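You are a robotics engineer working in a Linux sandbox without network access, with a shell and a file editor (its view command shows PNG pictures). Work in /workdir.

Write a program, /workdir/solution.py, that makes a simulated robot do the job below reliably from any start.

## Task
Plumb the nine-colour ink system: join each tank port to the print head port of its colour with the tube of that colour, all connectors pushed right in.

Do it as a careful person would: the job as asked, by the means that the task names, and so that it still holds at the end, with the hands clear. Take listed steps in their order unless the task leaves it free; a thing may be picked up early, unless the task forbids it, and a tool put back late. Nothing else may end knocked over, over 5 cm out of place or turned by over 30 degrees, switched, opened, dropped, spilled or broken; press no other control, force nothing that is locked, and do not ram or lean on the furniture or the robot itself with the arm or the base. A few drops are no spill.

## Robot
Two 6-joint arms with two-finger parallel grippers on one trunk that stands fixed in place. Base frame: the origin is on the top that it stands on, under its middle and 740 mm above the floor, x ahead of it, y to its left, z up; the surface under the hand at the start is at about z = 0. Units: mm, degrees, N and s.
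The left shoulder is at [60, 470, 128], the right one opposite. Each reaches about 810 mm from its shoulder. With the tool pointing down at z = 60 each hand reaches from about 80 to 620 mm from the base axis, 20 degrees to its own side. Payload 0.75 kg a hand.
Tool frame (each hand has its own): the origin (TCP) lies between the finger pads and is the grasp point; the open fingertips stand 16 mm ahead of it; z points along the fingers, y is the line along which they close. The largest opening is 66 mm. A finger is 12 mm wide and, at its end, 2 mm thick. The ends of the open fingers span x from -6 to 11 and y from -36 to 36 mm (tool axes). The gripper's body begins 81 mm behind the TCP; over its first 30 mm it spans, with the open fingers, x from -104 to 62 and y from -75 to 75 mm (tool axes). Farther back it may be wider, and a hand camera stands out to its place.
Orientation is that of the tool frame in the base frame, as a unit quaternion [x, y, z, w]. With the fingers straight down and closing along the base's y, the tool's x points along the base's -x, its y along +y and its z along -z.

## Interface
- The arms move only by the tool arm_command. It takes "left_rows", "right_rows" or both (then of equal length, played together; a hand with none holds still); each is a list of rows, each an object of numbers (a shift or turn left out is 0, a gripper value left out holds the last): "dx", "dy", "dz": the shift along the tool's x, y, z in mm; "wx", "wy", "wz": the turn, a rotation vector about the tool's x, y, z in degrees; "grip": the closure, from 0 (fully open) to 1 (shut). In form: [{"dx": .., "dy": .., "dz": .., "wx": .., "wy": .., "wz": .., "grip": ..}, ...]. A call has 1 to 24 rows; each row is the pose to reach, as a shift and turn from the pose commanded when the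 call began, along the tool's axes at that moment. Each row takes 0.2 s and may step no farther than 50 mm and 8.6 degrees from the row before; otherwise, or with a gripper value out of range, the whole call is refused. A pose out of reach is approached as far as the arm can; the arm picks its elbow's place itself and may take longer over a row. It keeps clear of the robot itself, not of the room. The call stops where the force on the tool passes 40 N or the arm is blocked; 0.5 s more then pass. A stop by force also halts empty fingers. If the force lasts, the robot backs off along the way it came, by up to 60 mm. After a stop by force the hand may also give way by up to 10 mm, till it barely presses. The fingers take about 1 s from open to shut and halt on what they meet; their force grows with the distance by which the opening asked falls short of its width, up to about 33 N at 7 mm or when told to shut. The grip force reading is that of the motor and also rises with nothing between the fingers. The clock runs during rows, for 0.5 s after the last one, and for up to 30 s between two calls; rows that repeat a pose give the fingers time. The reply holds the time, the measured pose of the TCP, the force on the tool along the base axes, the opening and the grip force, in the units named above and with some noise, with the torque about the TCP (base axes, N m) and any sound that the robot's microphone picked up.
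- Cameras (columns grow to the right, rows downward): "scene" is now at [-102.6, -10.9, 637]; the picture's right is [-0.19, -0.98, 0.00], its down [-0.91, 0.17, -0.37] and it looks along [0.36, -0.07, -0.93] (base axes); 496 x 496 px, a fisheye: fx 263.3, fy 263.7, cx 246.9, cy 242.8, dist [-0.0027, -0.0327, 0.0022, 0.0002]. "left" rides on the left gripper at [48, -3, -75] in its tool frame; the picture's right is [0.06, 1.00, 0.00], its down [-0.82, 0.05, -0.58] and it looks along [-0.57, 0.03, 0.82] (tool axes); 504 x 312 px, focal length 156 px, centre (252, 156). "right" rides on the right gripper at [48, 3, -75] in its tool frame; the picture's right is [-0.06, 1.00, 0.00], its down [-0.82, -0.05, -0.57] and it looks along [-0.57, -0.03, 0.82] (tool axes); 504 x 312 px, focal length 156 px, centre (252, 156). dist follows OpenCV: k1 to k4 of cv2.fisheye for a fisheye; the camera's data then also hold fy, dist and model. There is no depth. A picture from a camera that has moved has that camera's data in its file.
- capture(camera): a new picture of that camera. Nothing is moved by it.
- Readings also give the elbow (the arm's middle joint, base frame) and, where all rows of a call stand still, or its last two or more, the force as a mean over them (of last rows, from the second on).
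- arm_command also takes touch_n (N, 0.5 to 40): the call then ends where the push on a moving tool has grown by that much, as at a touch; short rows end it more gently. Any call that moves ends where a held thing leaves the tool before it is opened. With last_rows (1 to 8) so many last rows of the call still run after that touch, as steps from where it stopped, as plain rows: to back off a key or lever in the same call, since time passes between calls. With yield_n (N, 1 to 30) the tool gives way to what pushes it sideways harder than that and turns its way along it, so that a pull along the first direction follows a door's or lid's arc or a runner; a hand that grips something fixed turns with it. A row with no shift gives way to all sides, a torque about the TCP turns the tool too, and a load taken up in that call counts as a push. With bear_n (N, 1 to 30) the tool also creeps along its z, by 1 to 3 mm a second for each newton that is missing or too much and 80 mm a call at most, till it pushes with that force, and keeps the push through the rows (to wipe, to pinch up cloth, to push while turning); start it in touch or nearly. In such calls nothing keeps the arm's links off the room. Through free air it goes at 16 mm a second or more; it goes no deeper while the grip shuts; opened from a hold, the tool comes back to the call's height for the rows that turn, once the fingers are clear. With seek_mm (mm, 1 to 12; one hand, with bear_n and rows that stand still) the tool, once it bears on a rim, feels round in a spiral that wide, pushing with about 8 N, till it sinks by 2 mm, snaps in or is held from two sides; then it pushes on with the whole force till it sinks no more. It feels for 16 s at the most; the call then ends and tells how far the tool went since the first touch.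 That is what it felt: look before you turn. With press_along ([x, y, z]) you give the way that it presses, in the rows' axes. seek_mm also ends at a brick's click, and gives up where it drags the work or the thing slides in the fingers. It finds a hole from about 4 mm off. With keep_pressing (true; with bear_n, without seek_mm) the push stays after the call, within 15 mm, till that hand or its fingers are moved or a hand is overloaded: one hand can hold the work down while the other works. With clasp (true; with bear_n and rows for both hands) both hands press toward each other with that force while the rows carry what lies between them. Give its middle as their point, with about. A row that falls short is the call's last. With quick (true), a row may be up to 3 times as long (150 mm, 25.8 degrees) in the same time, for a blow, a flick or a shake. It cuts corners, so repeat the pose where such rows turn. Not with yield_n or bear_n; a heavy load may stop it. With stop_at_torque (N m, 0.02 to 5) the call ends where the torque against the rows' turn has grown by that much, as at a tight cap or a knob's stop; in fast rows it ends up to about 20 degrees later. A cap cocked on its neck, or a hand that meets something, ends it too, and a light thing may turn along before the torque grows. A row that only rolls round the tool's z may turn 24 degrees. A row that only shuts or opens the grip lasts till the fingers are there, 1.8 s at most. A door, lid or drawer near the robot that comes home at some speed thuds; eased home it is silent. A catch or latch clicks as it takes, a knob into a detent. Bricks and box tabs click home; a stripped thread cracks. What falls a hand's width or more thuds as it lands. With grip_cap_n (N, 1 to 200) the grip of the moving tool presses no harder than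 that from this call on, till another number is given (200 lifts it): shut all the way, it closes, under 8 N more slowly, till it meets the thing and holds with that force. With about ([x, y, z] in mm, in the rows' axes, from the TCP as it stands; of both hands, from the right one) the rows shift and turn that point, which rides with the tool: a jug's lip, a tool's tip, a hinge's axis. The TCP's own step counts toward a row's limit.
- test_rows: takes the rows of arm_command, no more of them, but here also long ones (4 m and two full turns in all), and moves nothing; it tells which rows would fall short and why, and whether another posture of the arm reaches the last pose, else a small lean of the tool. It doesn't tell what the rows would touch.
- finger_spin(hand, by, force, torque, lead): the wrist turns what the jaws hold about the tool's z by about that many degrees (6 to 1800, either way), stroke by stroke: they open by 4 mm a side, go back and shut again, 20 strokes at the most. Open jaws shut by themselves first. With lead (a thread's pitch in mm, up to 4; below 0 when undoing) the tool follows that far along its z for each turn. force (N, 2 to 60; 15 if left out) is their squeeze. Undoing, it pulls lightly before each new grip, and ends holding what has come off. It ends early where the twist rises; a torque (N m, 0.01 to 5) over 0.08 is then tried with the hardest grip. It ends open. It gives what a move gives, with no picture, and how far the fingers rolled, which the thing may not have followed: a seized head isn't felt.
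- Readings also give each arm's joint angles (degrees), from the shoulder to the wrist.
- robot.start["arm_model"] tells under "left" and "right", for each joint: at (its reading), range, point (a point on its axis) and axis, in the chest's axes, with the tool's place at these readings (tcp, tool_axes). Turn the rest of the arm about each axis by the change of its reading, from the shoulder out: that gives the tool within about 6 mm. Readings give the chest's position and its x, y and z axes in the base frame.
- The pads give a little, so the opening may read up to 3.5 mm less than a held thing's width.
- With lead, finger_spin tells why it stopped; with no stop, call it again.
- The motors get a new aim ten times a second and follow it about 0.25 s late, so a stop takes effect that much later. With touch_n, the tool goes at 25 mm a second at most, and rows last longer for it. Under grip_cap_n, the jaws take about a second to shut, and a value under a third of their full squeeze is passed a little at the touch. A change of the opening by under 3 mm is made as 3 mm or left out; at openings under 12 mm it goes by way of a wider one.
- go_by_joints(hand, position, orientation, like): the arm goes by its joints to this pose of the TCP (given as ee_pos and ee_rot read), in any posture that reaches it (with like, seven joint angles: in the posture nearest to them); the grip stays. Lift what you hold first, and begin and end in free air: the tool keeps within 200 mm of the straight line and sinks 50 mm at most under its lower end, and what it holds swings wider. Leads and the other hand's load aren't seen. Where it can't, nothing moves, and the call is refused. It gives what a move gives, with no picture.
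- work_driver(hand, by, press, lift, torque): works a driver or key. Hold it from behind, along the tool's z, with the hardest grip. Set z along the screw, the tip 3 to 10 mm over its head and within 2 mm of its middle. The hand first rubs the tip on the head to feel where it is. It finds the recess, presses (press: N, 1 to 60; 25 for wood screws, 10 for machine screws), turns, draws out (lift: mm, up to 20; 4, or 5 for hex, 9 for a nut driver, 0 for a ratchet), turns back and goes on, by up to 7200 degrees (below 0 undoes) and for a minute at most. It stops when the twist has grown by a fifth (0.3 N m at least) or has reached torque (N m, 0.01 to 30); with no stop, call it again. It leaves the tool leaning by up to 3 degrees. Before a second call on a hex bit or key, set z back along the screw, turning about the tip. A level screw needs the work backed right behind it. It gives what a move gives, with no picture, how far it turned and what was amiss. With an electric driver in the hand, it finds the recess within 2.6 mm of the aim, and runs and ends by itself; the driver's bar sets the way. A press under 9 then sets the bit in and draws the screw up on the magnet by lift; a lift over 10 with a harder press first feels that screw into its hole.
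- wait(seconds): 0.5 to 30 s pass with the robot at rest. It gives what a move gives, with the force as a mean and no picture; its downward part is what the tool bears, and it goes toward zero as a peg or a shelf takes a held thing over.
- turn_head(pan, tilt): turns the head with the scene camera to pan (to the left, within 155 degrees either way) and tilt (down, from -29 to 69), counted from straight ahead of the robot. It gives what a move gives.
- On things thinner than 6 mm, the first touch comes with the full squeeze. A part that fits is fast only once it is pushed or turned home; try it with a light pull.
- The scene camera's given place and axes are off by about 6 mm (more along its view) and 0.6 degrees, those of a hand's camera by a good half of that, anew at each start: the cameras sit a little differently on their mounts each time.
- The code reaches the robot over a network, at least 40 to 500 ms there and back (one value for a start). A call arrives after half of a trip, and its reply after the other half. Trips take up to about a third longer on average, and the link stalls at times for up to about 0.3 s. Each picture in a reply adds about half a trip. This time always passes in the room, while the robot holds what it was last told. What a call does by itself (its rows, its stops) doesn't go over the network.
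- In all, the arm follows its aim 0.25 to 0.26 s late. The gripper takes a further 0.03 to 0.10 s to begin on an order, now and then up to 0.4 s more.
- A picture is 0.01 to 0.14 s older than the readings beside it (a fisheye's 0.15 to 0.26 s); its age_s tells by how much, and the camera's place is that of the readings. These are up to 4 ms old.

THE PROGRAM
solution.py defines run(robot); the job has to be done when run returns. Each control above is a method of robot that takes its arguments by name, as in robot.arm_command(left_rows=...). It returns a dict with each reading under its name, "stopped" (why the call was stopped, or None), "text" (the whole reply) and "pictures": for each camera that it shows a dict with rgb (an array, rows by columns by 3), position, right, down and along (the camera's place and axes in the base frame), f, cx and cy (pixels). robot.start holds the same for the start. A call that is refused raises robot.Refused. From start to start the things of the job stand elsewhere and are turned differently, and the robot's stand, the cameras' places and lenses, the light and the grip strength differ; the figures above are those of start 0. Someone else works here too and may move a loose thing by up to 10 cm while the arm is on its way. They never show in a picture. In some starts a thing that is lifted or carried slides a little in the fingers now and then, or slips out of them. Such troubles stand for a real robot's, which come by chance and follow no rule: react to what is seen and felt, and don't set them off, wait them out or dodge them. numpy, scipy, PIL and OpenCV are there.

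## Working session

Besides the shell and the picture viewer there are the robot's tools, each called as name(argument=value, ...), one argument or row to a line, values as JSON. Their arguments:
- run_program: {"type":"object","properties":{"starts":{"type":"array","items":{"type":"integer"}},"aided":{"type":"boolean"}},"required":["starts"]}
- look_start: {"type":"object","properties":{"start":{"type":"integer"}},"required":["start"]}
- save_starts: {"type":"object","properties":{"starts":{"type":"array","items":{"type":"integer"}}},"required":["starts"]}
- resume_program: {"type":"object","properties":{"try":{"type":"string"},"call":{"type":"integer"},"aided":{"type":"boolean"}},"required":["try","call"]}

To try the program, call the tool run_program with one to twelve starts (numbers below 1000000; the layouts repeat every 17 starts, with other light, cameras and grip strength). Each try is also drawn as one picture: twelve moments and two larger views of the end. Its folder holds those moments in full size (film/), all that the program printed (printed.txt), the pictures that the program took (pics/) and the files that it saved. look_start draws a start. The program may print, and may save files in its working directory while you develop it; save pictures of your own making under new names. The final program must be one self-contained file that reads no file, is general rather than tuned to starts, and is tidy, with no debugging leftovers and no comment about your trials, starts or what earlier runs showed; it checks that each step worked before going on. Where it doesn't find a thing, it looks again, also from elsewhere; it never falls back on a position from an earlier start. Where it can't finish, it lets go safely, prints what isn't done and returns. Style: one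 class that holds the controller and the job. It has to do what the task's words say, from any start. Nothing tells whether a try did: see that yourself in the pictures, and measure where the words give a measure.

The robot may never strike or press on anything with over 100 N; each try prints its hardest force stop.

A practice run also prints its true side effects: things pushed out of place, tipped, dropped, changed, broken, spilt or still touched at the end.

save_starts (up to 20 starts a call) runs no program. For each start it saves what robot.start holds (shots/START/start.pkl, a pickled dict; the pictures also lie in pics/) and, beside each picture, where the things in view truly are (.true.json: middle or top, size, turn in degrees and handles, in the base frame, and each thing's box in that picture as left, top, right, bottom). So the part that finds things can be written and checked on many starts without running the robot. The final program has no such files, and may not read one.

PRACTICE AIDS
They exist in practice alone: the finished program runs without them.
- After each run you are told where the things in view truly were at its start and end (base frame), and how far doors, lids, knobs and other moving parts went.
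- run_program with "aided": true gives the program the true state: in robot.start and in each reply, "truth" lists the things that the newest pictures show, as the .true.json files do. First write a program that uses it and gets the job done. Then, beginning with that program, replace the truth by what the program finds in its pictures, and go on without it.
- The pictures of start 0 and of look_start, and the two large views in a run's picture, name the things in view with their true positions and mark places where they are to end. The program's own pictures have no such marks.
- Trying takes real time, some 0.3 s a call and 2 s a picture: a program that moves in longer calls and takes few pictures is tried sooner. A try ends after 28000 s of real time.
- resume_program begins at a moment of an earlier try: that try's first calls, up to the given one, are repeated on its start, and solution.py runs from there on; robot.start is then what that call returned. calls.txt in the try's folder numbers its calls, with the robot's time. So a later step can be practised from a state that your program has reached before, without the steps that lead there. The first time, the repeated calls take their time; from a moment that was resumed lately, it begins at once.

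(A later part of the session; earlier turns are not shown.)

View /workdir/pics/a.png

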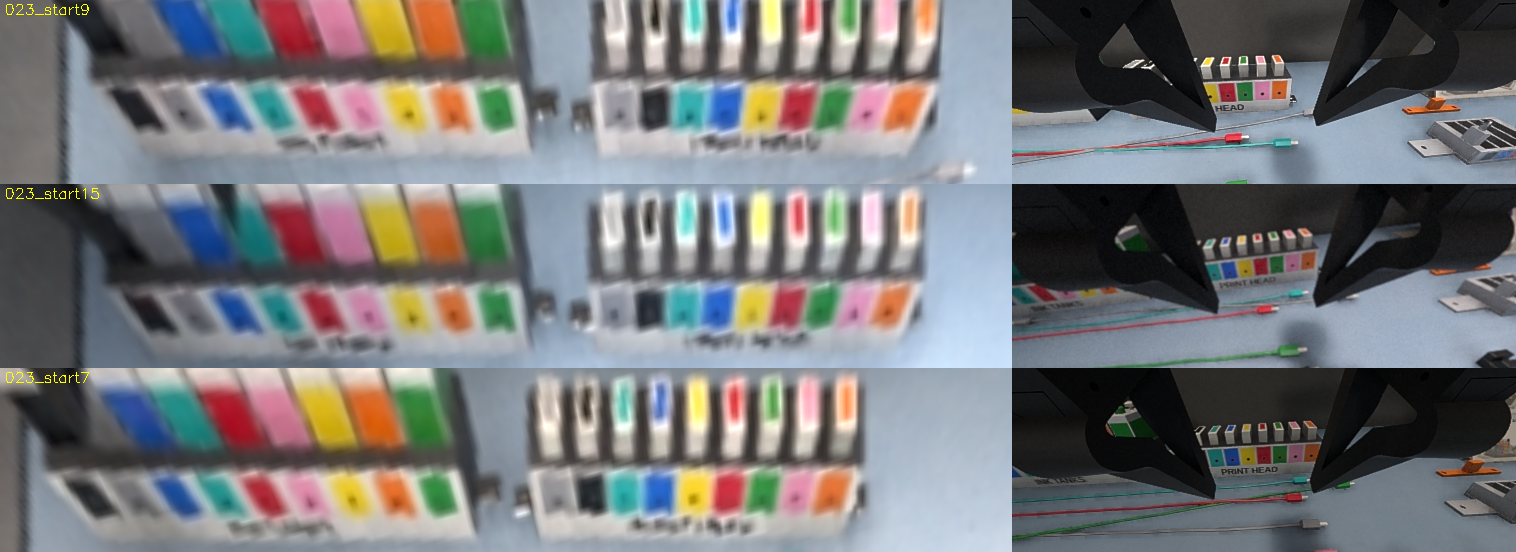

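```bash
cd /workdir/dev; wc -l src/*.py; cat src/00_head.py src/10_kin.py src/20_move.py
```

```text
  127 src/00_head.py
  101 src/10_kin.py
  117 src/20_move.py
  209 src/30_panel.py
  176 src/40_find.py
  204 src/50_grasp.py
  193 src/60_plug.py
   87 src/70_job.py
 1214 total
"""Plumbs a nine-colour ink system: every tube joins the tank and print head ports of its colour.

Lengths are in mm and forces in N. Poses are (position, rotation matrix) in the base frame.
"""
from contextlib import suppress
from types import SimpleNamespace

import cv2
import numpy as np
from scipy.optimize import least_squares, linear_sum_assignment
from scipy.spatial.transform import Rotation

# Colours as they look once the light blue table has been balanced to TABLE.
INKS = dict(black=(.16, .16, .18), grey=(.62, .62, .64), blue=(.14, .35, .85),
            teal=(.15, .72, .68), red=(.85, .15, .22), pink=(1, .6, .78),
            yellow=(1, .88, .15), orange=(1, .5, .15), green=(.2, .65, .22))
NAMES = list(INKS)
RGB = np.array(list(INKS.values()))
TABLE = np.array([.84, 1, 1.14])

# For black and grey: the lightness against the table at which doubt begins, and is complete.
SHADES = {NAMES.index('black'): (.45, .8), NAMES.index('grey'): (.68, .35)}
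FAINT, CLEAR = .55, .82  # scores at which a connector is worth a look, and is believed

PORT_HEIGHT = 40
TUBE = 585      # length of a tube, between the middles of its connectors
RADIUS = 6.5    # of a connector's body, which runs from 18 behind its middle to 7 ahead of it
TIP = 18        # from a connector's middle to the tip of its pin
TILT = 22       # degrees, at which the fingers' front edges stand upright
OPENING = 24    # of the fingers while the hand looks past them
SNUG = 17       # opening at which they just clear a connector
UP = np.array([0, 0, 1.])

# Of the joints from the shoulder out, in N mm per radian.
STIFFNESS = np.array([140, 400, 350, 55, 125, 15]) * 1000

# Outline of an open fingertip in the tool's x and y, 16 mm ahead of the TCP.
FINGERTIP = np.array([[-11.5, 39.1], [-0.8, 33.3], [9.2, 33.4], [5.9, 44]])

# Spread of an arm's unknowns: six joint offsets and four sags (degrees), camera turn (degrees),
# tool shift, shoulder height, and the shift and turn of the panel that the arm serves.
ARM_SPREAD = np.array([.7, 1, 1, 2, 2, 4, .5, .5, .5, .5, .4, .4, .4, 2, 2, 2, 3, 15, 15, 2])


def turn(vector):
    """Rotation matrix of a rotation vector in radians."""
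    return cv2.Rodrigues(np.asarray(vector, float))[0]


def turn_of(matrix):
    """Rotation vector of a rotation matrix, in radians."""
    skew = (matrix - matrix.T)[[2, 0, 1], [1, 2, 0]] / 2
    sine = np.linalg.norm(skew)
    return skew * (np.arctan2(sine, (np.trace(matrix) - 1) / 2) / sine if sine > 1e-12 else 1)


def yawed(degrees):
    return turn(UP * np.radians(degrees))


def posture(yaw, tilt, lean=0):
    """Fingers down, facing yaw, tips tilted forward and the hand leaning to its right."""
    return Rotation.from_euler('ZXY', [yaw, lean, -tilt], degrees=True).as_matrix() * [-1, 1, -1]


def chroma(colour):
    return colour / (colour.sum(-1, keepdims=True) + 1e-6)


def sample(image, pixels):
    """Values of an image at an array of (column, row) pairs, with a last axis of channels."""
    grid = pixels.reshape(-1, pixels.shape[-2], 2).astype(np.float32)
    values = cv2.remap(image, grid, None, cv2.INTER_LINEAR, borderMode=cv2.BORDER_REPLICATE)
    return values.reshape(*pixels.shape[:-1], -1)


def project(view, points, pose=None):
    """Pixels at which a view shows points; pose replaces the view's own camera pose."""
    place, axes = pose or view.pose
    rays = (points - place) @ axes
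    if view.fisheye is None:
        return rays[..., :2] / np.maximum(rays[..., 2:], 1e-3) * view.focus + view.centre
    radius = np.linalg.norm(rays[..., :2], axis=-1, keepdims=True) + 1e-9
    angle = np.arctan2(radius, rays[..., 2:])
    angle = angle * np.polyval([*view.fisheye[::-1], 1], angle ** 2)
    return rays[..., :2] * angle / radius * view.focus + view.centre


def ramp(value, low, high):
    return np.clip((value - low) / (high - low), 0, 1)


def grid(*axes):
    """Every combination of the given coordinates, as rows."""
    return np.stack(np.meshgrid(*axes, indexing='ij'), -1).reshape(-1, len(axes))


def raised(pose, by):
    return pose[0] + UP * by, pose[1]


def heard(reply, sound):
    return any(line.startswith('heard') and sound in line for line in reply['text'].splitlines())


def lying(x, y, yaw, **more):
    """A connector or a piece of tube on the table, with the way in which it points."""
    return SimpleNamespace(place=np.array([x, y, RADIUS]), yaw=(yaw + 180) % 360 - 180, **more)


class Setback(Exception):
    """A step did not work out and has to be tried afresh."""


class InkPlumber:
    """Controls both arms and their cameras, and does the job with them."""

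    def __init__(self, robot):
        self.robot = robot
        self.random = np.random.default_rng(0)
        self.pops, self.troubles = [], {}
        self.arms = [self.describe_arm('left', 1, 'tank'), self.describe_arm('right', -1, 'print head')]
        self.left, self.right = self.arms

    def other(self, arm):
        return self.right if arm is self.left else self.left

    # ---------------------------------------------------------------- kinematics

    def describe_arm(self, name, side, serves):
        start = self.robot.start
        model, picture = start['arm_model'][name], start['pictures'][name]
        chest = np.array(start['chest position'])
        joints = [i for i, (low, high) in enumerate(model['range']) if high > low]
        axes = np.array(model['axis'])[joints]
        arm = SimpleNamespace(
            name=name, side=side, serves=serves, joints=joints, zero=np.radians(model['at'])[joints],
            limits=np.radians(model['range'])[joints].T,
            points=np.array(model['point'])[joints] + chest,
            axes=axes / np.linalg.norm(axes, axis=1, keepdims=True),
            home=(model['tcp'] + chest, Rotation.from_matrix(model['tool_axes']).as_matrix().T),
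            errors=np.zeros(len(ARM_SPREAD)), sightings={}, panel=None, known={}, plugged=set(),
            held=None, table=[], way=np.zeros(6), trim=np.zeros(3), anchored=False)
        arm.limits[0, 2] = np.radians(13)  # the elbow is straight just short of this
        self.take_readings(arm, start)
        arm.plan = arm.neutral = arm.q
        place, axes = arm.aim = self.chain(arm, arm.q)[:2]
        camera = np.array([picture['right'], picture['down'], picture['along']]).T
        arm.mount = arm.given_mount = (axes.T @ (picture['position'] - place),
                                       Rotation.from_matrix(axes.T @ camera).as_matrix())
        return arm

    def take_readings(self, arm, reply):
        read = lambda key: np.array(reply[f'{arm.name}_{key}'])
        pose = read('ee_pos'), Rotation.from_quat(read('ee_rot')).as_matrix()
        rough = np.radians(read('joint angles'))[arm.joints]
        arm.q = self.solve(arm, pose, rough, self.chain)[0]
        arm.force, arm.width, arm.squeeze = read('wrist_force'), float(read('grip_width')), read('grasp_force')
        self.listen(arm, reply)

    def listen(self, arm, reply):
        """Notes where the hand was if a connector is heard to come loose."""
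        if heard(reply, 'pop'):
            self.pops.append(self.tool(arm)[0])

    @staticmethod
    def chain(arm, q):
        """Nominal tool pose and Jacobian for joint readings q."""
        axes, shift = np.eye(3), np.zeros(3)
        lines, points = np.empty((2, 6, 3))
        for i, (axis, point, angle) in enumerate(zip(arm.axes, arm.points, q - arm.zero)):
            lines[i], points[i] = axes @ axis, axes @ point + shift
            axes = axes @ turn(axis * angle)
            shift = points[i] - axes @ point
        place = axes @ arm.home[0] + shift
        levers = place - points
        moments = lines[:, [1, 2, 0]] * levers[:, [2, 0, 1]] - lines[:, [2, 0, 1]] * levers[:, [1, 2, 0]]
        return place, axes @ arm.home[1], np.vstack([moments.T, lines.T])

    def true_chain(self, arm, q, errors=None):
        """Tool pose and Jacobian with the arm's joint offsets and sag allowed for."""
        errors = arm.errors if errors is None else errors
        lever = self.chain(arm, q)[2][2]
        load = np.array([(lever[1] - lever[4]) / 400, (lever[2] - lever[4]) / 300,
                         lever[3] / 200, lever[4] / 200])
        offsets = errors[:6].copy()
        offsets[1:5] += load * errors[6:10]
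        place, axes, jacobian = self.chain(arm, q + np.radians(offsets))
        return place + axes @ errors[13:16] + UP * errors[16], axes, jacobian

    def solve(self, arm, pose, q, chain=None):
        """Joint readings near q that give a tool pose, and by how far they miss it."""
        weights = np.array([1, 1, 1, 200, 200, 200])
        for _ in range(40):
            place, axes, jacobian = (chain or self.true_chain)(arm, q)
            miss = np.r_[pose[0] - place, turn_of(pose[1] @ axes.T)] * weights
            if np.linalg.norm(miss) < .01:
                break
            jacobian = jacobian * weights[:, None]
            jacobian *= np.where(miss @ jacobian < 0, q > arm.limits[0], q < arm.limits[1])
            step = np.linalg.solve(jacobian.T @ jacobian + (4 + miss @ miss / 5) * np.eye(6), miss @ jacobian)
            q = np.clip(q + step * min(1, .3 / np.abs(step).max()), *arm.limits)
        return q, np.linalg.norm(miss)

    def tool(self, arm):
        return self.true_chain(arm, arm.q)[:2]

    def camera(self, arm, q, errors=None):
        errors = arm.errors if errors is None else errors
        place, axes, _ = self.true_chain(arm, q, errors)
        return place + axes @ arm.mount[0], axes @ turn(np.radians(errors[10:13])) @ arm.mount[1]

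    def reaches(self, arm, pose):
        """Whether a pose can be taken with room to spare in every joint."""
        q, miss = self.solve(arm, pose, arm.neutral)
        room = np.degrees(np.minimum(q - arm.limits[0], arm.limits[1] - q))
        return miss < .5 and (room > [5, 5, 14, 5, 4, 4]).all()

    def clears_robot(self, arm, pose):
        """Whether the hand keeps clear of the robot's own body at a pose and a little beyond it."""
        nearest = min((arm.points[0] - pose[0]) * [1, 1, 0], -pose[0] * [1, 1, 0], key=np.linalg.norm)
        if np.linalg.norm(nearest) > 240:
            return True
        beyond = pose[0] + 4 * nearest / np.linalg.norm(nearest) - 7 * UP, pose[1]
        poses = [(np.array([300, 100 + 300 * arm.side, 250]), posture(0, 0)),
                 self.chain(arm, self.solve(arm, beyond, arm.neutral)[0])[:2]]
        return 'row 2' not in self.robot.test_rows(**{arm.name + '_rows': self.rows(arm, poses)})['text']

    # ---------------------------------------------------------------- motion

    def lag(self, arm, q, way):
        """How far the command has to lead joints that move in the directions way."""
        place, axes, jacobian = self.chain(arm, q)
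        reach = np.linalg.norm((place - 200 * axes[:, 2] - arm.points[0])[:2]) / 400
        weight = np.array([0, -1.2 * reach, -.35, jacobian[2, 3] / 600, jacobian[2, 4] / 600, 0])
        friction = np.array([.13, .55 * reach + .47, .41, .1, .17, .12])
        return np.radians(weight + friction * way)

    @staticmethod
    def between(start, end, step, angle):
        """Poses along the straight way to end, at most step mm and angle degrees apart."""
        shift, spin = end[0] - start[0], turn_of(end[1] @ start[1].T)
        count = int(max(np.linalg.norm(shift) / step, np.degrees(np.linalg.norm(spin)) / angle)) + 1
        return [(start[0] + shift * t, turn(spin * t) @ start[1])
                for t in np.arange(1, count + 1) / count]

    @staticmethod
    def rows(arm, poses, grip=None):
        """Nominal poses as shifts and turns from the pose that was commanded last."""
        place, axes = arm.aim
        rows = []
        for pose in poses:
            values = np.r_[axes.T @ (pose[0] - place), np.degrees(turn_of(axes.T @ pose[1]))]
            rows.append(dict(zip(('dx', 'dy', 'dz', 'wx', 'wy', 'wz'), values.tolist())))
            if grip is not None:
                rows[-1]['grip'] = float(np.clip(1 - grip / 65.5, 0, 1))
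        return rows

    def command(self, arm, poses, grip=None):
        try:
            reply = self.robot.arm_command(**{arm.name + '_rows': self.rows(arm, poses, grip)})
        except self.robot.Refused as refusal:
            arm.plan, arm.anchored = arm.q, False
            raise Setback('a move was refused') from refusal
        self.take_readings(arm, reply)
        arm.aim = poses[-1]
        if reply['stopped'] or 'out of reach' in reply['text']:
            arm.anchored = False
        if reply['stopped']:
            arm.plan, arm.way = arm.q, np.zeros(6)
            arm.aim = self.chain(arm, arm.q + self.lag(arm, arm.q, arm.way))[:2]
        return reply

    def play(self, arm, aims, grip=None, hold=2):
        """Commands a series of joint angles, and holds the last so that the arm settles."""
        poses = [arm.aim]
        for aim in aims:
            poses += self.between(poses[-1], self.chain(arm, aim)[:2], 49, 8.4)
        poses += poses[-1:] * hold
        for first in range(1, len(poses), 24):
            reply = self.command(arm, poses[first:first + 24], grip)
            if reply['stopped']:
                break
        return reply

    def move(self, arm, *poses, grip=None, hold=2):
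        """Moves the tool through true poses, leading each joint by its friction and weight."""
        q, way, pose, aims = arm.plan, arm.way, self.true_chain(arm, arm.plan)[:2], []
        for goal in poses:
            for pose in self.between(pose, (goal[0] + arm.trim, goal[1]), 38, 7.2):
                target, miss = self.solve(arm, pose, q)
                if miss > 60:
                    raise Setback('a pose is out of reach')
                way = np.where(np.abs(target - q) > np.radians(.02), np.sign(target - q), way)
                q = target
                aims.append(q + self.lag(arm, q, way))
        arm.plan, arm.way = q, way
        return self.play(arm, aims, grip, hold)

    def glide(self, arm, *poses, gain=.6, grip=None):
        """A step of a straight approach. What it misses by is returned, and made up for next time."""
        self.move(arm, *poses, grip=grip)
        miss = poses[-1][0] - self.tool(arm)[0]
        arm.trim = np.clip(arm.trim + gain * miss, -4, 4)
        return miss

    def travel(self, arm, pose, *further, grip=None):
        """Goes to a pose by a way that passes high over the tubes."""
        arm.trim = np.zeros(3)
        high = lambda end: raised(end, max(0, 95 - end[0][2]))
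        if not arm.anchored:
            self.move(arm, high(self.tool(arm)))
            self.anchor(arm, self.chain(arm, arm.q)[:2])
        route = [high(self.true_chain(arm, arm.plan)[:2]), high(pose)]
        if any(map(self.hits_panel, self.between(*route, 20, 10)[:-1])):
            route[1:1] = [(place - [50, 0, 0], axes) for place, axes in route]
        change = self.solve(arm, pose, arm.neutral)[0] - arm.plan
        if abs(change[5] - change[0]) > 2.8:  # the short way round would end at the wrist's stop
            half = len(route) // 2
            route.insert(half, ((route[half - 1][0] + route[half][0]) / 2, posture(0, TILT)))
        if self.move(arm, *route, pose, *further, grip=grip)['stopped']:
            raise Setback('the hand met something on its way')

    def anchor(self, arm, pose):
        """Commands a pose outright, since after a stop the last command is only roughly known."""
        with suppress(self.robot.Refused):
            self.take_readings(arm, self.robot.go_by_joints(
                hand=arm.name, position=pose[0].tolist(),
                orientation=Rotation.from_matrix(pose[1]).as_quat().tolist()))
            arm.aim, arm.plan, arm.way, arm.anchored = pose, arm.q, np.zeros(6), True

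    def push(self, arm, pose, force):
        """Holds the tool at a pose and winds up the soft joints so that it exerts a force."""
        arm.plan = self.solve(arm, pose, arm.plan)[0]
        windup = force @ self.chain(arm, arm.plan)[2][:3] / STIFFNESS
        return self.play(arm, [arm.plan + self.lag(arm, arm.plan, arm.way) + windup], hold=3)

    def relax(self, arm):
        """Lets the arm rest where it is, pressing on nothing."""
        arm.plan, arm.way = arm.q, np.zeros(6)
        self.play(arm, [arm.q + self.lag(arm, arm.q, arm.way)], hold=0)

    def set_grip(self, arm, width):
        return self.command(arm, [arm.aim], width)
```

```bash
cd /workdir/dev; cat src/30_panel.py src/40_find.py
```

```text
    # ---------------------------------------------------------------- panels and calibration

    def look(self, arm=None):
        """A new picture from an arm's camera, or from the head."""
        name = arm.name if arm else 'scene'
        reply = self.robot.capture(camera=name)
        self.listen(arm or self.left, reply)
        picture = reply['pictures'][name]
        given = (np.array(picture['position']),
                 np.array([picture['right'], picture['down'], picture['along']]).T)
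        if arm:
            axes = given[1] @ arm.given_mount[1].T
            arm.q = self.solve(arm, (given[0] - axes @ arm.given_mount[0], axes), arm.q, self.chain)[0]
        return SimpleNamespace(
            image=picture['rgb'].astype(np.float32), arm=arm, q=arm and arm.q, width=arm and arm.width,
            pose=self.camera(arm, arm.q) if arm else given, fisheye=picture.get('dist'),
            focus=np.array([picture['f'], picture.get('fy', picture['f'])], np.float32),
            centre=np.array([picture['cx'], picture['cy']], np.float32))

    def find_panels(self, view):
        """Finds the tanks' and the print head's row of ports, and the order of their colours."""
        xs, ys = np.arange(150, 750, 2.), np.arange(-550, 700, 2.)
        x, y = np.meshgrid(xs, ys, indexing='ij')
        level = lambda z: sample(view.image, project(view, np.dstack([x, y, 0 * x + z])))
        balance = TABLE / np.median(level(0)[:150, 175:500].reshape(-1, 3), 0)
        like = lambda image, colour, spread: np.exp(
            -((chroma(image) - chroma(np.array(colour))) ** 2).sum(-1) / spread ** 2)
        floor, foot, ports, roof = (level(z) * balance for z in (0, 19, 43, 66))
        floor, roof = np.roll(floor, 4, 0), np.roll(roof, -5, 0)
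        shade = np.clip(1.5 * (1 - roof.mean(-1) / (foot.mean(-1) + .05)), 0, 1)
        frame = like(foot, (1, 1, 1), .05) + like(floor, TABLE, .03) + shade * like(roof, (1, 1, 1), .08)
        pale = np.log(cv2.blur(ports, (1, 9)).min(-1) + .05)
        ports = cv2.blur(ports, (7, 9))
        tone = ports.mean(-1) / (cv2.blur(foot, (5, 3)).mean(-1) + .02)
        inks = np.dstack([like(ports, RGB[0], .1) * np.exp(-((tone - .25) / .25) ** 2),
                          like(ports, RGB[1], .035) * np.exp(-((tone - .8) / .3) ** 2),
                          *(like(ports, colour, .15) for colour in RGB[2:])]).astype(np.float32)
        unclaimed, panels = np.ones(x.shape), []
        inner = lambda image, by: image[40 + by[0]:by[0] - 40, 90 + by[1]:by[1] - 90]
        for pitch in (38, 30):
            found = []
            for yaw in range(-24, 25, 2):
                steps = np.outer(4.5 - np.arange(19) / 2, yawed(yaw)[:2, 1]) * pitch / 2
                steps = np.rint(steps).astype(int)
                score = np.max([inner(inks, step) for step in steps[1::2]], 0).sum(-1)
                for before, step, after in zip(steps[::2], steps[1::2], steps[2::2]):
                    gaps = np.minimum(inner(pale, before), inner(pale, after)) - inner(pale, step)
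                    score = score + inner(frame, step) / 2 + 2 * np.clip(gaps, -.3, .3)
                score *= inner(unclaimed, (0, 0))
                i, j = np.unravel_index(score.argmax(), score.shape)
                found.append((score[i, j], xs[i + 40], ys[j + 90], yaw))
            score, *place, yaw = max(found)
            unclaimed[np.hypot(x - place[0], y - place[1]) < 250] = 0
            spots = np.array([[[0, (4 - i) * pitch + u, 43 + v] for u in (-5, 0, 5) for v in (-6, 0, 6)]
                              for i in range(9)]) @ yawed(yaw).T + [*place, 0]
            seen = sample(view.image, project(view, spots)).mean(1) * balance
            tones = np.log(seen.mean(1) / seen.mean())[:, None] - np.log(RGB.mean(1) / RGB.mean())
            cost = ((chroma(seen)[:, None] - chroma(RGB)) ** 2).sum(-1) + .01 * tones ** 2
            panels.append(SimpleNamespace(pitch=pitch, guess=np.array([*place, yaw]),
                                          score=score, order=linear_sum_assignment(cost)[1].tolist()))
        return panels

    @staticmethod
    def panel_pose(arm, errors=None):
        """Middle of the foot of the arm's panel; its x points into the ports."""
        x, y, yaw = arm.panel.guess + (arm.errors if errors is None else errors)[17:20]
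        return np.array([x, y, 0]), yawed(yaw)

    def port(self, arm, ink):
        place, axes = self.panel_pose(arm)
        across = (4 - arm.panel.order.index(ink)) * arm.panel.pitch
        return place + axes @ [0, across, PORT_HEIGHT], axes

    def camera_at_panel(self, arm, q, errors=None):
        (place, axes), (origin, frame) = self.camera(arm, q, errors), self.panel_pose(arm, errors)
        return frame.T @ (place - origin), frame.T @ axes

    @staticmethod
    def patch_edges(panel):
        """Points on the edges of the colour patches, their normals and the contrast there."""
        edges = []
        for i, ink in enumerate(panel.order):
            y, contrast = (4 - i) * panel.pitch, np.log(1.05 / (RGB[ink] + .05))
            for side in (-1, 1):
                edges += [((0, y + 13 * side, z), (0, side, 0), contrast) for z in np.linspace(30, 61, 6)]
                edges += [((0, y + u, 45.6 + 18.6 * side), (0, 0, side), contrast)
                          for u in np.linspace(-9.5, 9.5, 4)]
        return np.array(edges, np.float32).transpose(1, 0, 2)

    def fit_panel(self, view, spread):
        """Camera pose in the panel's frame from the patch edges, searched within spread."""
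        place, axes = start = self.camera_at_panel(view.arm, view.q)
        pivot = place + 100 * axes[:, 2]
        points, normals, contrast = self.patch_edges(view.arm.panel)
        size = np.array(view.image.shape[1::-1])
        inside = lambda pixels, margin: (np.abs(pixels - size / 2) < size / 2 + margin).all(-1)
        keep = (inside(project(view, points, start), 40) & ((points - place) @ axes[:, 2] > 30)
                & (np.linalg.norm(points - place, axis=1) < 330))
        points, normals, contrast = points[keep], normals[keep], contrast[keep]
        if len(points) < 20:
            return None

        def shifted(change):
            spin = Rotation.from_rotvec(np.radians(change[..., 3:])).as_matrix()
            return spin @ (place - pivot) + pivot + change[..., :3], spin @ axes

        def mismatch(outer, inner):
            return 4 * ((outer - inner - contrast) ** 2).sum(-1) / (contrast ** 2).sum(-1)

        logs = np.log(cv2.GaussianBlur(view.image, (0, 0), .7) + 6)
        change, scatter = np.zeros(6), np.diag(spread ** 2)
        for depth in (5, 5, 4, 4, 3, 3, 2.5, 2, 2, 1.5, 1.5):
            trials = self.random.multivariate_normal(change, scatter, 600)
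            places, frames = shifted(trials)
            poses = places[:, None].astype(np.float32), frames.astype(np.float32)
            outer, inner = (sample(logs, project(view, points + offset * normals, poses))
                            for offset in (min(depth, 2), -depth))
            score = np.exp(-mismatch(outer, inner)).sum(1) - ((trials / spread) ** 2).sum(1) / 2
            best = trials[np.argsort(-score)[:30]]
            change, scatter = best.mean(0), np.cov(best.T) * 1.4 + .03 * np.eye(6)
        across = np.linspace(-2, 2, 17)[:, None]
        for _ in range(4):
            pose = shifted(change)
            cuts = sample(view.image, project(view, points[:, None] + across * normals[:, None], pose))
            inner, outer = cuts[:, :3].mean(1), cuts[:, -3:].mean(1)
            rise = (outer - inner) / (((outer - inner) ** 2).sum(-1, keepdims=True) + 1e-6)
            offset = 2.125 - ((cuts - inner[:, None]) * rise[:, None]).sum((1, 2)) / 4
            pixels = project(view, points, pose)
            good = ((mismatch(np.log(outer + 6), np.log(inner + 6)) < 1.3) & (np.abs(offset) < 1.3)
                    & inside(pixels, -4))
            if good.sum() < 12:
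                return None
            seen = project(view, points + offset[:, None] * normals, pose)[good]
            along = (project(view, points + np.cross(normals, [1, 0, 0]), pose) - pixels)[good]
            normal = along[:, ::-1] * [1, -1] / np.linalg.norm(along, axis=1, keepdims=True)
            gaps = lambda trial: ((project(view, points[good], shifted(trial)) - seen) * normal).sum(1)
            gap = gaps(change)
            slopes = np.array([gaps(change + nudge) - gap for nudge in .01 * np.eye(6)]) / .01
            weighted = slopes / (1 + (gap / .5) ** 2) / .4 ** 2
            information = weighted @ slopes.T
            change = change - np.linalg.solve(information + np.diag(spread ** -2),
                                              weighted @ gap + change / spread ** 2)
        doubt = np.linalg.inv(information + 1e-4 * np.eye(6)) + np.diag([.3] * 3 + [.1] * 3) ** 2
        return SimpleNamespace(q=view.q, pose=shifted(change), pivot=pivot + change[:3], change=change,
                               weight=np.linalg.cholesky(np.linalg.inv(doubt)).T, support=good.sum())

    def sight_panel(self, view, label, spread, tries=1):
        """Adds a view of the panel to the arm's calibration, in place of one of the same label."""
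        arm = view.arm
        fits = [self.fit_panel(view, np.repeat(spread, 3).astype(float)) for _ in range(tries)]
        fit = max(filter(None, fits), key=lambda fit: fit.support, default=None)
        if fit is None or fit.support < 25:
            return False
        arm.sightings[label] = fit

        def misfit(errors):
            terms = [errors / ARM_SPREAD]
            for seen in arm.sightings.values():
                place, axes = self.camera_at_panel(arm, seen.q, errors)
                spin = axes @ seen.pose[1].T
                shift = place + spin @ (seen.pivot - seen.pose[0]) - seen.pivot
                term = seen.weight @ np.r_[shift, np.degrees(turn_of(spin))]
                terms.append(term / (1 + term @ term / 100) ** .25)
            return np.concatenate(terms)

        arm.errors = least_squares(misfit, arm.errors, x_scale=ARM_SPREAD, method='lm', max_nfev=90).x
        view.pose = self.camera(arm, view.q)
        return True

    def fit_fingertips(self, arm, views):
        """Corrects the camera's place on the hand by the outline of the open fingertips."""
        bright = np.sort([view.image.mean(-1) for view in views], 0)[-2]
        bright = np.log(cv2.GaussianBlur(bright, (0, 0), .8) + 10)
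        points, normals = [], []
        for start, end in zip(FINGERTIP, FINGERTIP[1:]):
            normal = (end - start)[::-1] * [1, -1] / np.linalg.norm(end - start)
            for side in (-1, 1):
                points += [[*((start + (end - start) * t) * [1, side]), 16] for t in np.linspace(.1, .9, 8)]
                normals += [[*(normal * [1, side]), 0]] * 8
        place, axes = arm.mount
        for span in (9, 4, 1.5, .6):
            steps = np.linspace(-span, span, 15)
            places = place + np.stack(np.meshgrid(steps, steps, steps), -1).reshape(-1, 1, 3)
            depth = max(.7, span / 4) * np.array(normals)
            outer, inner = (sample(bright, project(views[0], points + side * depth, (places, axes)))
                            for side in (1, -1))
            place = places[(outer - inner).sum((1, 2)).argmax(), 0]
        arm.mount = place, axes

    def calibrate(self, arm):
        """Learns the arm's errors from views of its panel in different postures."""
        side, views = arm.side, []
        arm.errors, arm.sightings, arm.mount = np.zeros(len(ARM_SPREAD)), {}, arm.given_mount
        self.anchor(arm, (self.tool(arm)[0], posture(0, 0)))
        arm.neutral = arm.q
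        for back, across, height, yaw, tilt, lean in (
                (170, -40, 130, 0, 22, 0), (110, -70, 90, 0, 20, 0), (90, 0, 80, 0, 20, 20),
                (100, -20, 80, -35, 20, 10), (90, -30, 80, 40, 20, 0), (110, -50, 75, 80, 20, 10),
                (130, 40, 110, 0, 5, 10)):
            origin, frame = self.panel_pose(arm)
            self.move(arm, (origin + frame @ [-back, -side * across, height],
                            frame @ posture(side * yaw, tilt, -side * lean)), grip=66)
            views.append(self.look(arm))
            self.sight_panel(views[-1], len(views), *(((3, 1.5), 1) if arm.sightings else ((10, 3.5), 4)))
        if len(arm.sightings) < 4:
            raise Setback('the panel is not where it seemed')
        self.fit_fingertips(arm, views)
        self.sight_panel(views[-1], len(views), (3, 1.5))


    # ---------------------------------------------------------------- finding connectors

    def search(self, score, spread, rounds=7):
        """The change near zero that scores best, found by ever narrower random trials."""
        change, scatter = np.zeros(len(spread)), np.diag(np.square(spread))
        for _ in range(rounds):
            trials = self.random.multivariate_normal(change, scatter, 500)
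            best = trials[np.argsort(-score(trials))[:30]]
            change, scatter = best.mean(0), np.cov(best.T) * 1.5 + 1e-4 * np.diag(np.square(spread))
        return change

    @staticmethod
    def clear_of_fingers(view):
        """Mask of the pixels of a hand's picture that look past its fingers."""
        rows, columns = np.indices(view.image.shape[:2])
        place, axes = view.arm.mount
        rays = np.dstack([(np.dstack([columns, rows]) - view.centre) / view.focus, rows * 0 + 1]) @ axes.T
        x, y, _ = np.moveaxis(place + rays * (16 - place[2]) / np.maximum(rays[..., 2:], .01), 2, 0)
        beside = np.abs(y) - view.width / 2
        clear = (x > 11.5 - .32 * beside) | (beside < -1.5)
        clear[[0, -1]] = clear[:, [0, -1]] = False
        return clear

    def classify(self, view):
        """Adds to a view how much each pixel looks like each ink, like a white pin, and like
        anything but bare table."""
        clear = self.clear_of_fingers(view)
        pixels = project(view, grid(np.arange(100, 460, 4.), np.arange(-280, 520, 4.), [0]).reshape(90, -1, 3))
        seen = sample(view.image, pixels)[sample(clear.astype(np.float32), pixels)[..., 0] > .9]
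        if len(seen) < 100:
            seen = view.image[clear]
        image = view.image / (np.median(seen[seen.mean(1) >= .5 * np.percentile(seen.mean(1), 80)], 0) + 1e-3)
        tint = chroma(image + .03)
        u, v = tint[..., 0] - tint[..., 2], (tint[..., 1] - 1 / 3) * 1.55
        hue, strength = np.degrees(np.arctan2(v, u)), np.hypot(u, v)
        near = lambda centre, spread: np.exp(-(((hue - centre + 180) % 360 - 180) / spread) ** 2)
        light = image.mean(-1)
        tone = light / (cv2.medianBlur(np.clip(light * 120, 1, 255).astype(np.uint8), 41) / 120)
        warm = ramp(u, .02, .05) * ramp(strength, .16, .11) * ramp(np.abs(v), .05, .025)
        view.inks = (clear[..., None] * np.dstack([
            np.maximum(ramp(tone, .55, .4) * ramp(strength, .2, .14), warm * ramp(tone, 1.05, .8)),
            warm * ramp(tone, .3, .5),
            near(186, 22) * ramp(strength, .05, .15), near(143, 22) * ramp(strength, .05, .14),
            near(-29, 12) * ramp(strength, .18, .3),
            near(-36, 16) * ramp(strength, .05, .11) * ramp(strength, .36, .28),
            near(13, 13) * ramp(strength, .1, .2), near(-9, 11) * ramp(strength, .12, .22),
            near(84, 30) * ramp(strength, .05, .13), warm * ramp(tone, 1.05, 1.3)])).astype(np.float32)
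        tinted = cv2.GaussianBlur(np.dstack([u, v]), (0, 0), .8)
        tinted = np.maximum(ramp(np.linalg.norm(tinted, axis=-1), .07, .13), ramp(tinted[..., 0], .035, .06))
        view.light = light
        view.taken = np.where(clear, np.maximum(tinted, ramp(tone, .35, .25)), .1).astype(np.float32)
        return view

    @staticmethod
    def on_table(view, image, poses, points, height=RADIUS):
        """Values of an image at points (along, across) of things that lie at poses (x, y, yaw)."""
        poses = np.atleast_2d(poses)
        spots = (poses[:, :2] @ [1, 1j])[:, None] + np.exp(1j * np.radians(poses[:, 2:])) * (points @ [1, 1j])
        return sample(image, project(view, np.dstack([spots.real, spots.imag, np.full(spots.shape, height)])))

    def may_lie_at(self, view, ink, spots):
        """Whether the loose end that a view's arm has to plug in may lie at spots on the table."""
        arm, x, y = view.arm, spots[..., 0], spots[..., 1]
        other = self.other(arm)
        free = (x > 40) & (x < 560) & (y > -360) & (y < 660)
        free &= (y - 120) * arm.side > (-200 if ink in other.plugged else -20)
        free &= np.hypot(x - arm.points[0][0], y - arm.points[0][1]) > 80
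        for server in self.arms:
            origin, frame = self.panel_pose(server)
            local = (spots - origin) @ frame
            free &= (local[..., 0] < -5) | (np.abs(local[..., 1]) > 4.5 * server.panel.pitch + 25)
        if ink in other.plugged:
            place, axes = self.port(other, ink)
            sight = place - 13 * axes[:, 0] - view.pose[0]
            behind = view.pose[0] + sight * (RADIUS - view.pose[0][2]) / sight[2]
            free &= np.linalg.norm(spots - behind, axis=-1) > 32
        return free

    def shade(self, view, pose):
        """How light the duller facets of a colourless connector are against the table beside it."""
        at = lambda image, points: self.on_table(view, image, pose, points)[0]
        body = grid(np.linspace(-15, 4, 8), np.linspace(-5, 5, 7))
        coloured = at(view.inks, body)[:, 2:9].max(1)
        facets = at(view.light, body)[coloured <= max(.3, np.median(coloured))]
        return np.percentile(facets, 25) / np.median(at(view.light, grid(np.linspace(-16, 16, 8), [-15, -12, 12, 15])))

    def find_connector(self, view, ink, around, radius):
        """The likeliest loose connector of an ink within radius of a spot, with a score that is
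        about 1.4 where its body, pin and tube all show."""
        lengthwise = np.linspace(-16, 5, 6)
        body, tube, pin = grid(lengthwise, [-4.5, 0, 4.5]), grid([-22, -28, -34, -40], [0]), grid([9.5, 12.5, 15.5], [0])
        parts = ((body, 1, 0), (tube, .3, 0), (pin, .3, 1), (grid(lengthwise, [-9.5, 9.5]), -.6, 0),
                 (grid([9.5, 12.5], [-5, 5]), -.3, 0), (grid([-20.5, -23.5], [-5.5, 5.5]), -.3, 0))
        points = np.concatenate([part[0] for part in parts])
        weights = np.concatenate([np.tile(np.eye(2)[layer] * weight / len(spots), (len(spots), 1))
                                  for spots, weight, layer in parts])
        maps = cv2.GaussianBlur(view.inks[..., [ink, -1]], (0, 0), .6)
        score = lambda poses: (self.on_table(view, maps, poses, points) * weights).sum((1, 2))
        steps = np.arange(-radius, radius + 1, 2.)
        spots = (grid(steps, steps, [0]) + [*around[:2], RADIUS]).reshape(len(steps), -1, 3)
        seen = sample(maps, project(view, spots))[..., 0]
        blobs = cv2.GaussianBlur(seen, (0, 0), 2.2) - .7 * cv2.GaussianBlur(seen, (0, 0), 6)
        blobs *= self.may_lie_at(view, ink, spots) & (blobs == cv2.dilate(blobs, np.ones((9, 9))))
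        poses = []
        for peak in np.argsort(-blobs, None)[:25]:
            if blobs.flat[peak] > .05:
                trials = grid([-4, 0, 4], [-4, 0, 4], np.arange(-180., 180, 8))
                ahead = np.exp(1j * np.radians(trials[:, 2])) * 5.5
                trials[:, :2] += spots.reshape(-1, 3)[peak, :2] + np.c_[ahead.real, ahead.imag]
                poses.append(trials[score(trials).argmax()])
        found = []
        for pose in sorted(poses, key=lambda pose: -score(pose)[0])[:5]:
            pose = pose + self.search(lambda trials: score(pose + trials), [2, 2, 6], 4)
            shares, trailing, white = (self.on_table(view, view.inks, pose, part)[0].mean(0)
                                       for part in (body, tube, pin))
            pinless, tubeless = ramp(np.array([white[-1], trailing[ink]]), .25, .05)
            doubt = 2 * max(0, shares[2:9].max() - shares[ink]) + .2 * pinless + .4 * tubeless
            if ink in SHADES:
                doubt += ramp(self.shade(view, pose), *SHADES[ink]) + .15 * pinless
            connector = lying(*pose, score=score(pose)[0] - doubt)
            sight, axis = connector.place - view.pose[0], yawed(connector.yaw)[:, 0]
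            connector.place -= 4.2 * max(0, axis @ sight / -sight[2]) * axis  # its top hides the table ahead
            found.append(connector)
        return max(found, key=lambda connector: connector.score, default=None)

    def trace_tube(self, view, ink, connector):
        """Poses (x, y, yaw) every 8 mm back along a connector's tube, and how well it shows at each."""
        shows = lambda poses: self.on_table(view, colour, poses, grid([0, 4], [0]), 4).mean((1, 2))
        colour = cv2.GaussianBlur(view.inks[..., ink], (0, 0), .8)
        start = connector.place - 18 * yawed(connector.yaw)[:, 0]
        paths, merit, bends = np.array([[[*start[:2], connector.yaw]]]), np.zeros(1), np.arange(-18, 19, 4.5)
        for _ in range(25):
            bend = np.tile(bends, len(paths))
            paths, merit = np.repeat(paths, len(bends), 0), np.repeat(merit, len(bends))
            yaw = np.radians(paths[:, -1, 2] + bend)
            ends = paths[:, -1] + np.c_[-8 * np.cos(yaw), -8 * np.sin(yaw), bend]
            merit = merit + shows(ends) - (bend / 28) ** 2
            best = np.argsort(-merit)[:400]
            paths, merit = np.concatenate([paths, ends[:, None]], 1)[best], merit[best]
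        return paths[0, 1:], shows(paths[0, 1:])

    def look_down(self, arm, spot, height=200):
        """Takes a picture from above a spot, or as near to it as the arm gets."""
        home = np.array([280, 100 + 300 * arm.side, height])
        for share in np.linspace(0, 1, 11):
            pose = (1 - share) * np.r_[spot[:2], height] + share * home, posture(0, 0)
            if self.reaches(arm, pose):
                break
        self.travel(arm, pose, grip=OPENING)
        return self.classify(self.look(arm))

    def survey(self, arm):
        """Notes where the connectors on the arm's side lie."""
        for x in (400, 270, 140):
            spot = np.array([x, 100 + 290 * arm.side])
            view = self.look_down(arm, spot)
            for ink in range(9):
                seen = self.find_connector(view, ink, spot, 220)
                if seen and seen.score > (arm.known[ink].score if ink in arm.known else FAINT):
                    arm.known[ink] = seen

    def locate(self, arm, ink):
        """Looks for a connector where it was seen last, and then all over the arm's side."""
        spots = [arm.known[ink].place] if ink in arm.known else []
        spots += [(x, 100 + across * arm.side) for across in (320, 170, 450, 40) for x in (430, 300, 170)]
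        best = None
        for spot in spots:
            seen = self.find_connector(self.look_down(arm, spot), ink, spot, 200)
            if seen and seen.score > (best.score if best else FAINT):
                best = arm.known[ink] = seen
            if best and best.score > CLEAR:
                break
        if best is None:
            raise Setback('its connector is not to be seen')
        return best
```

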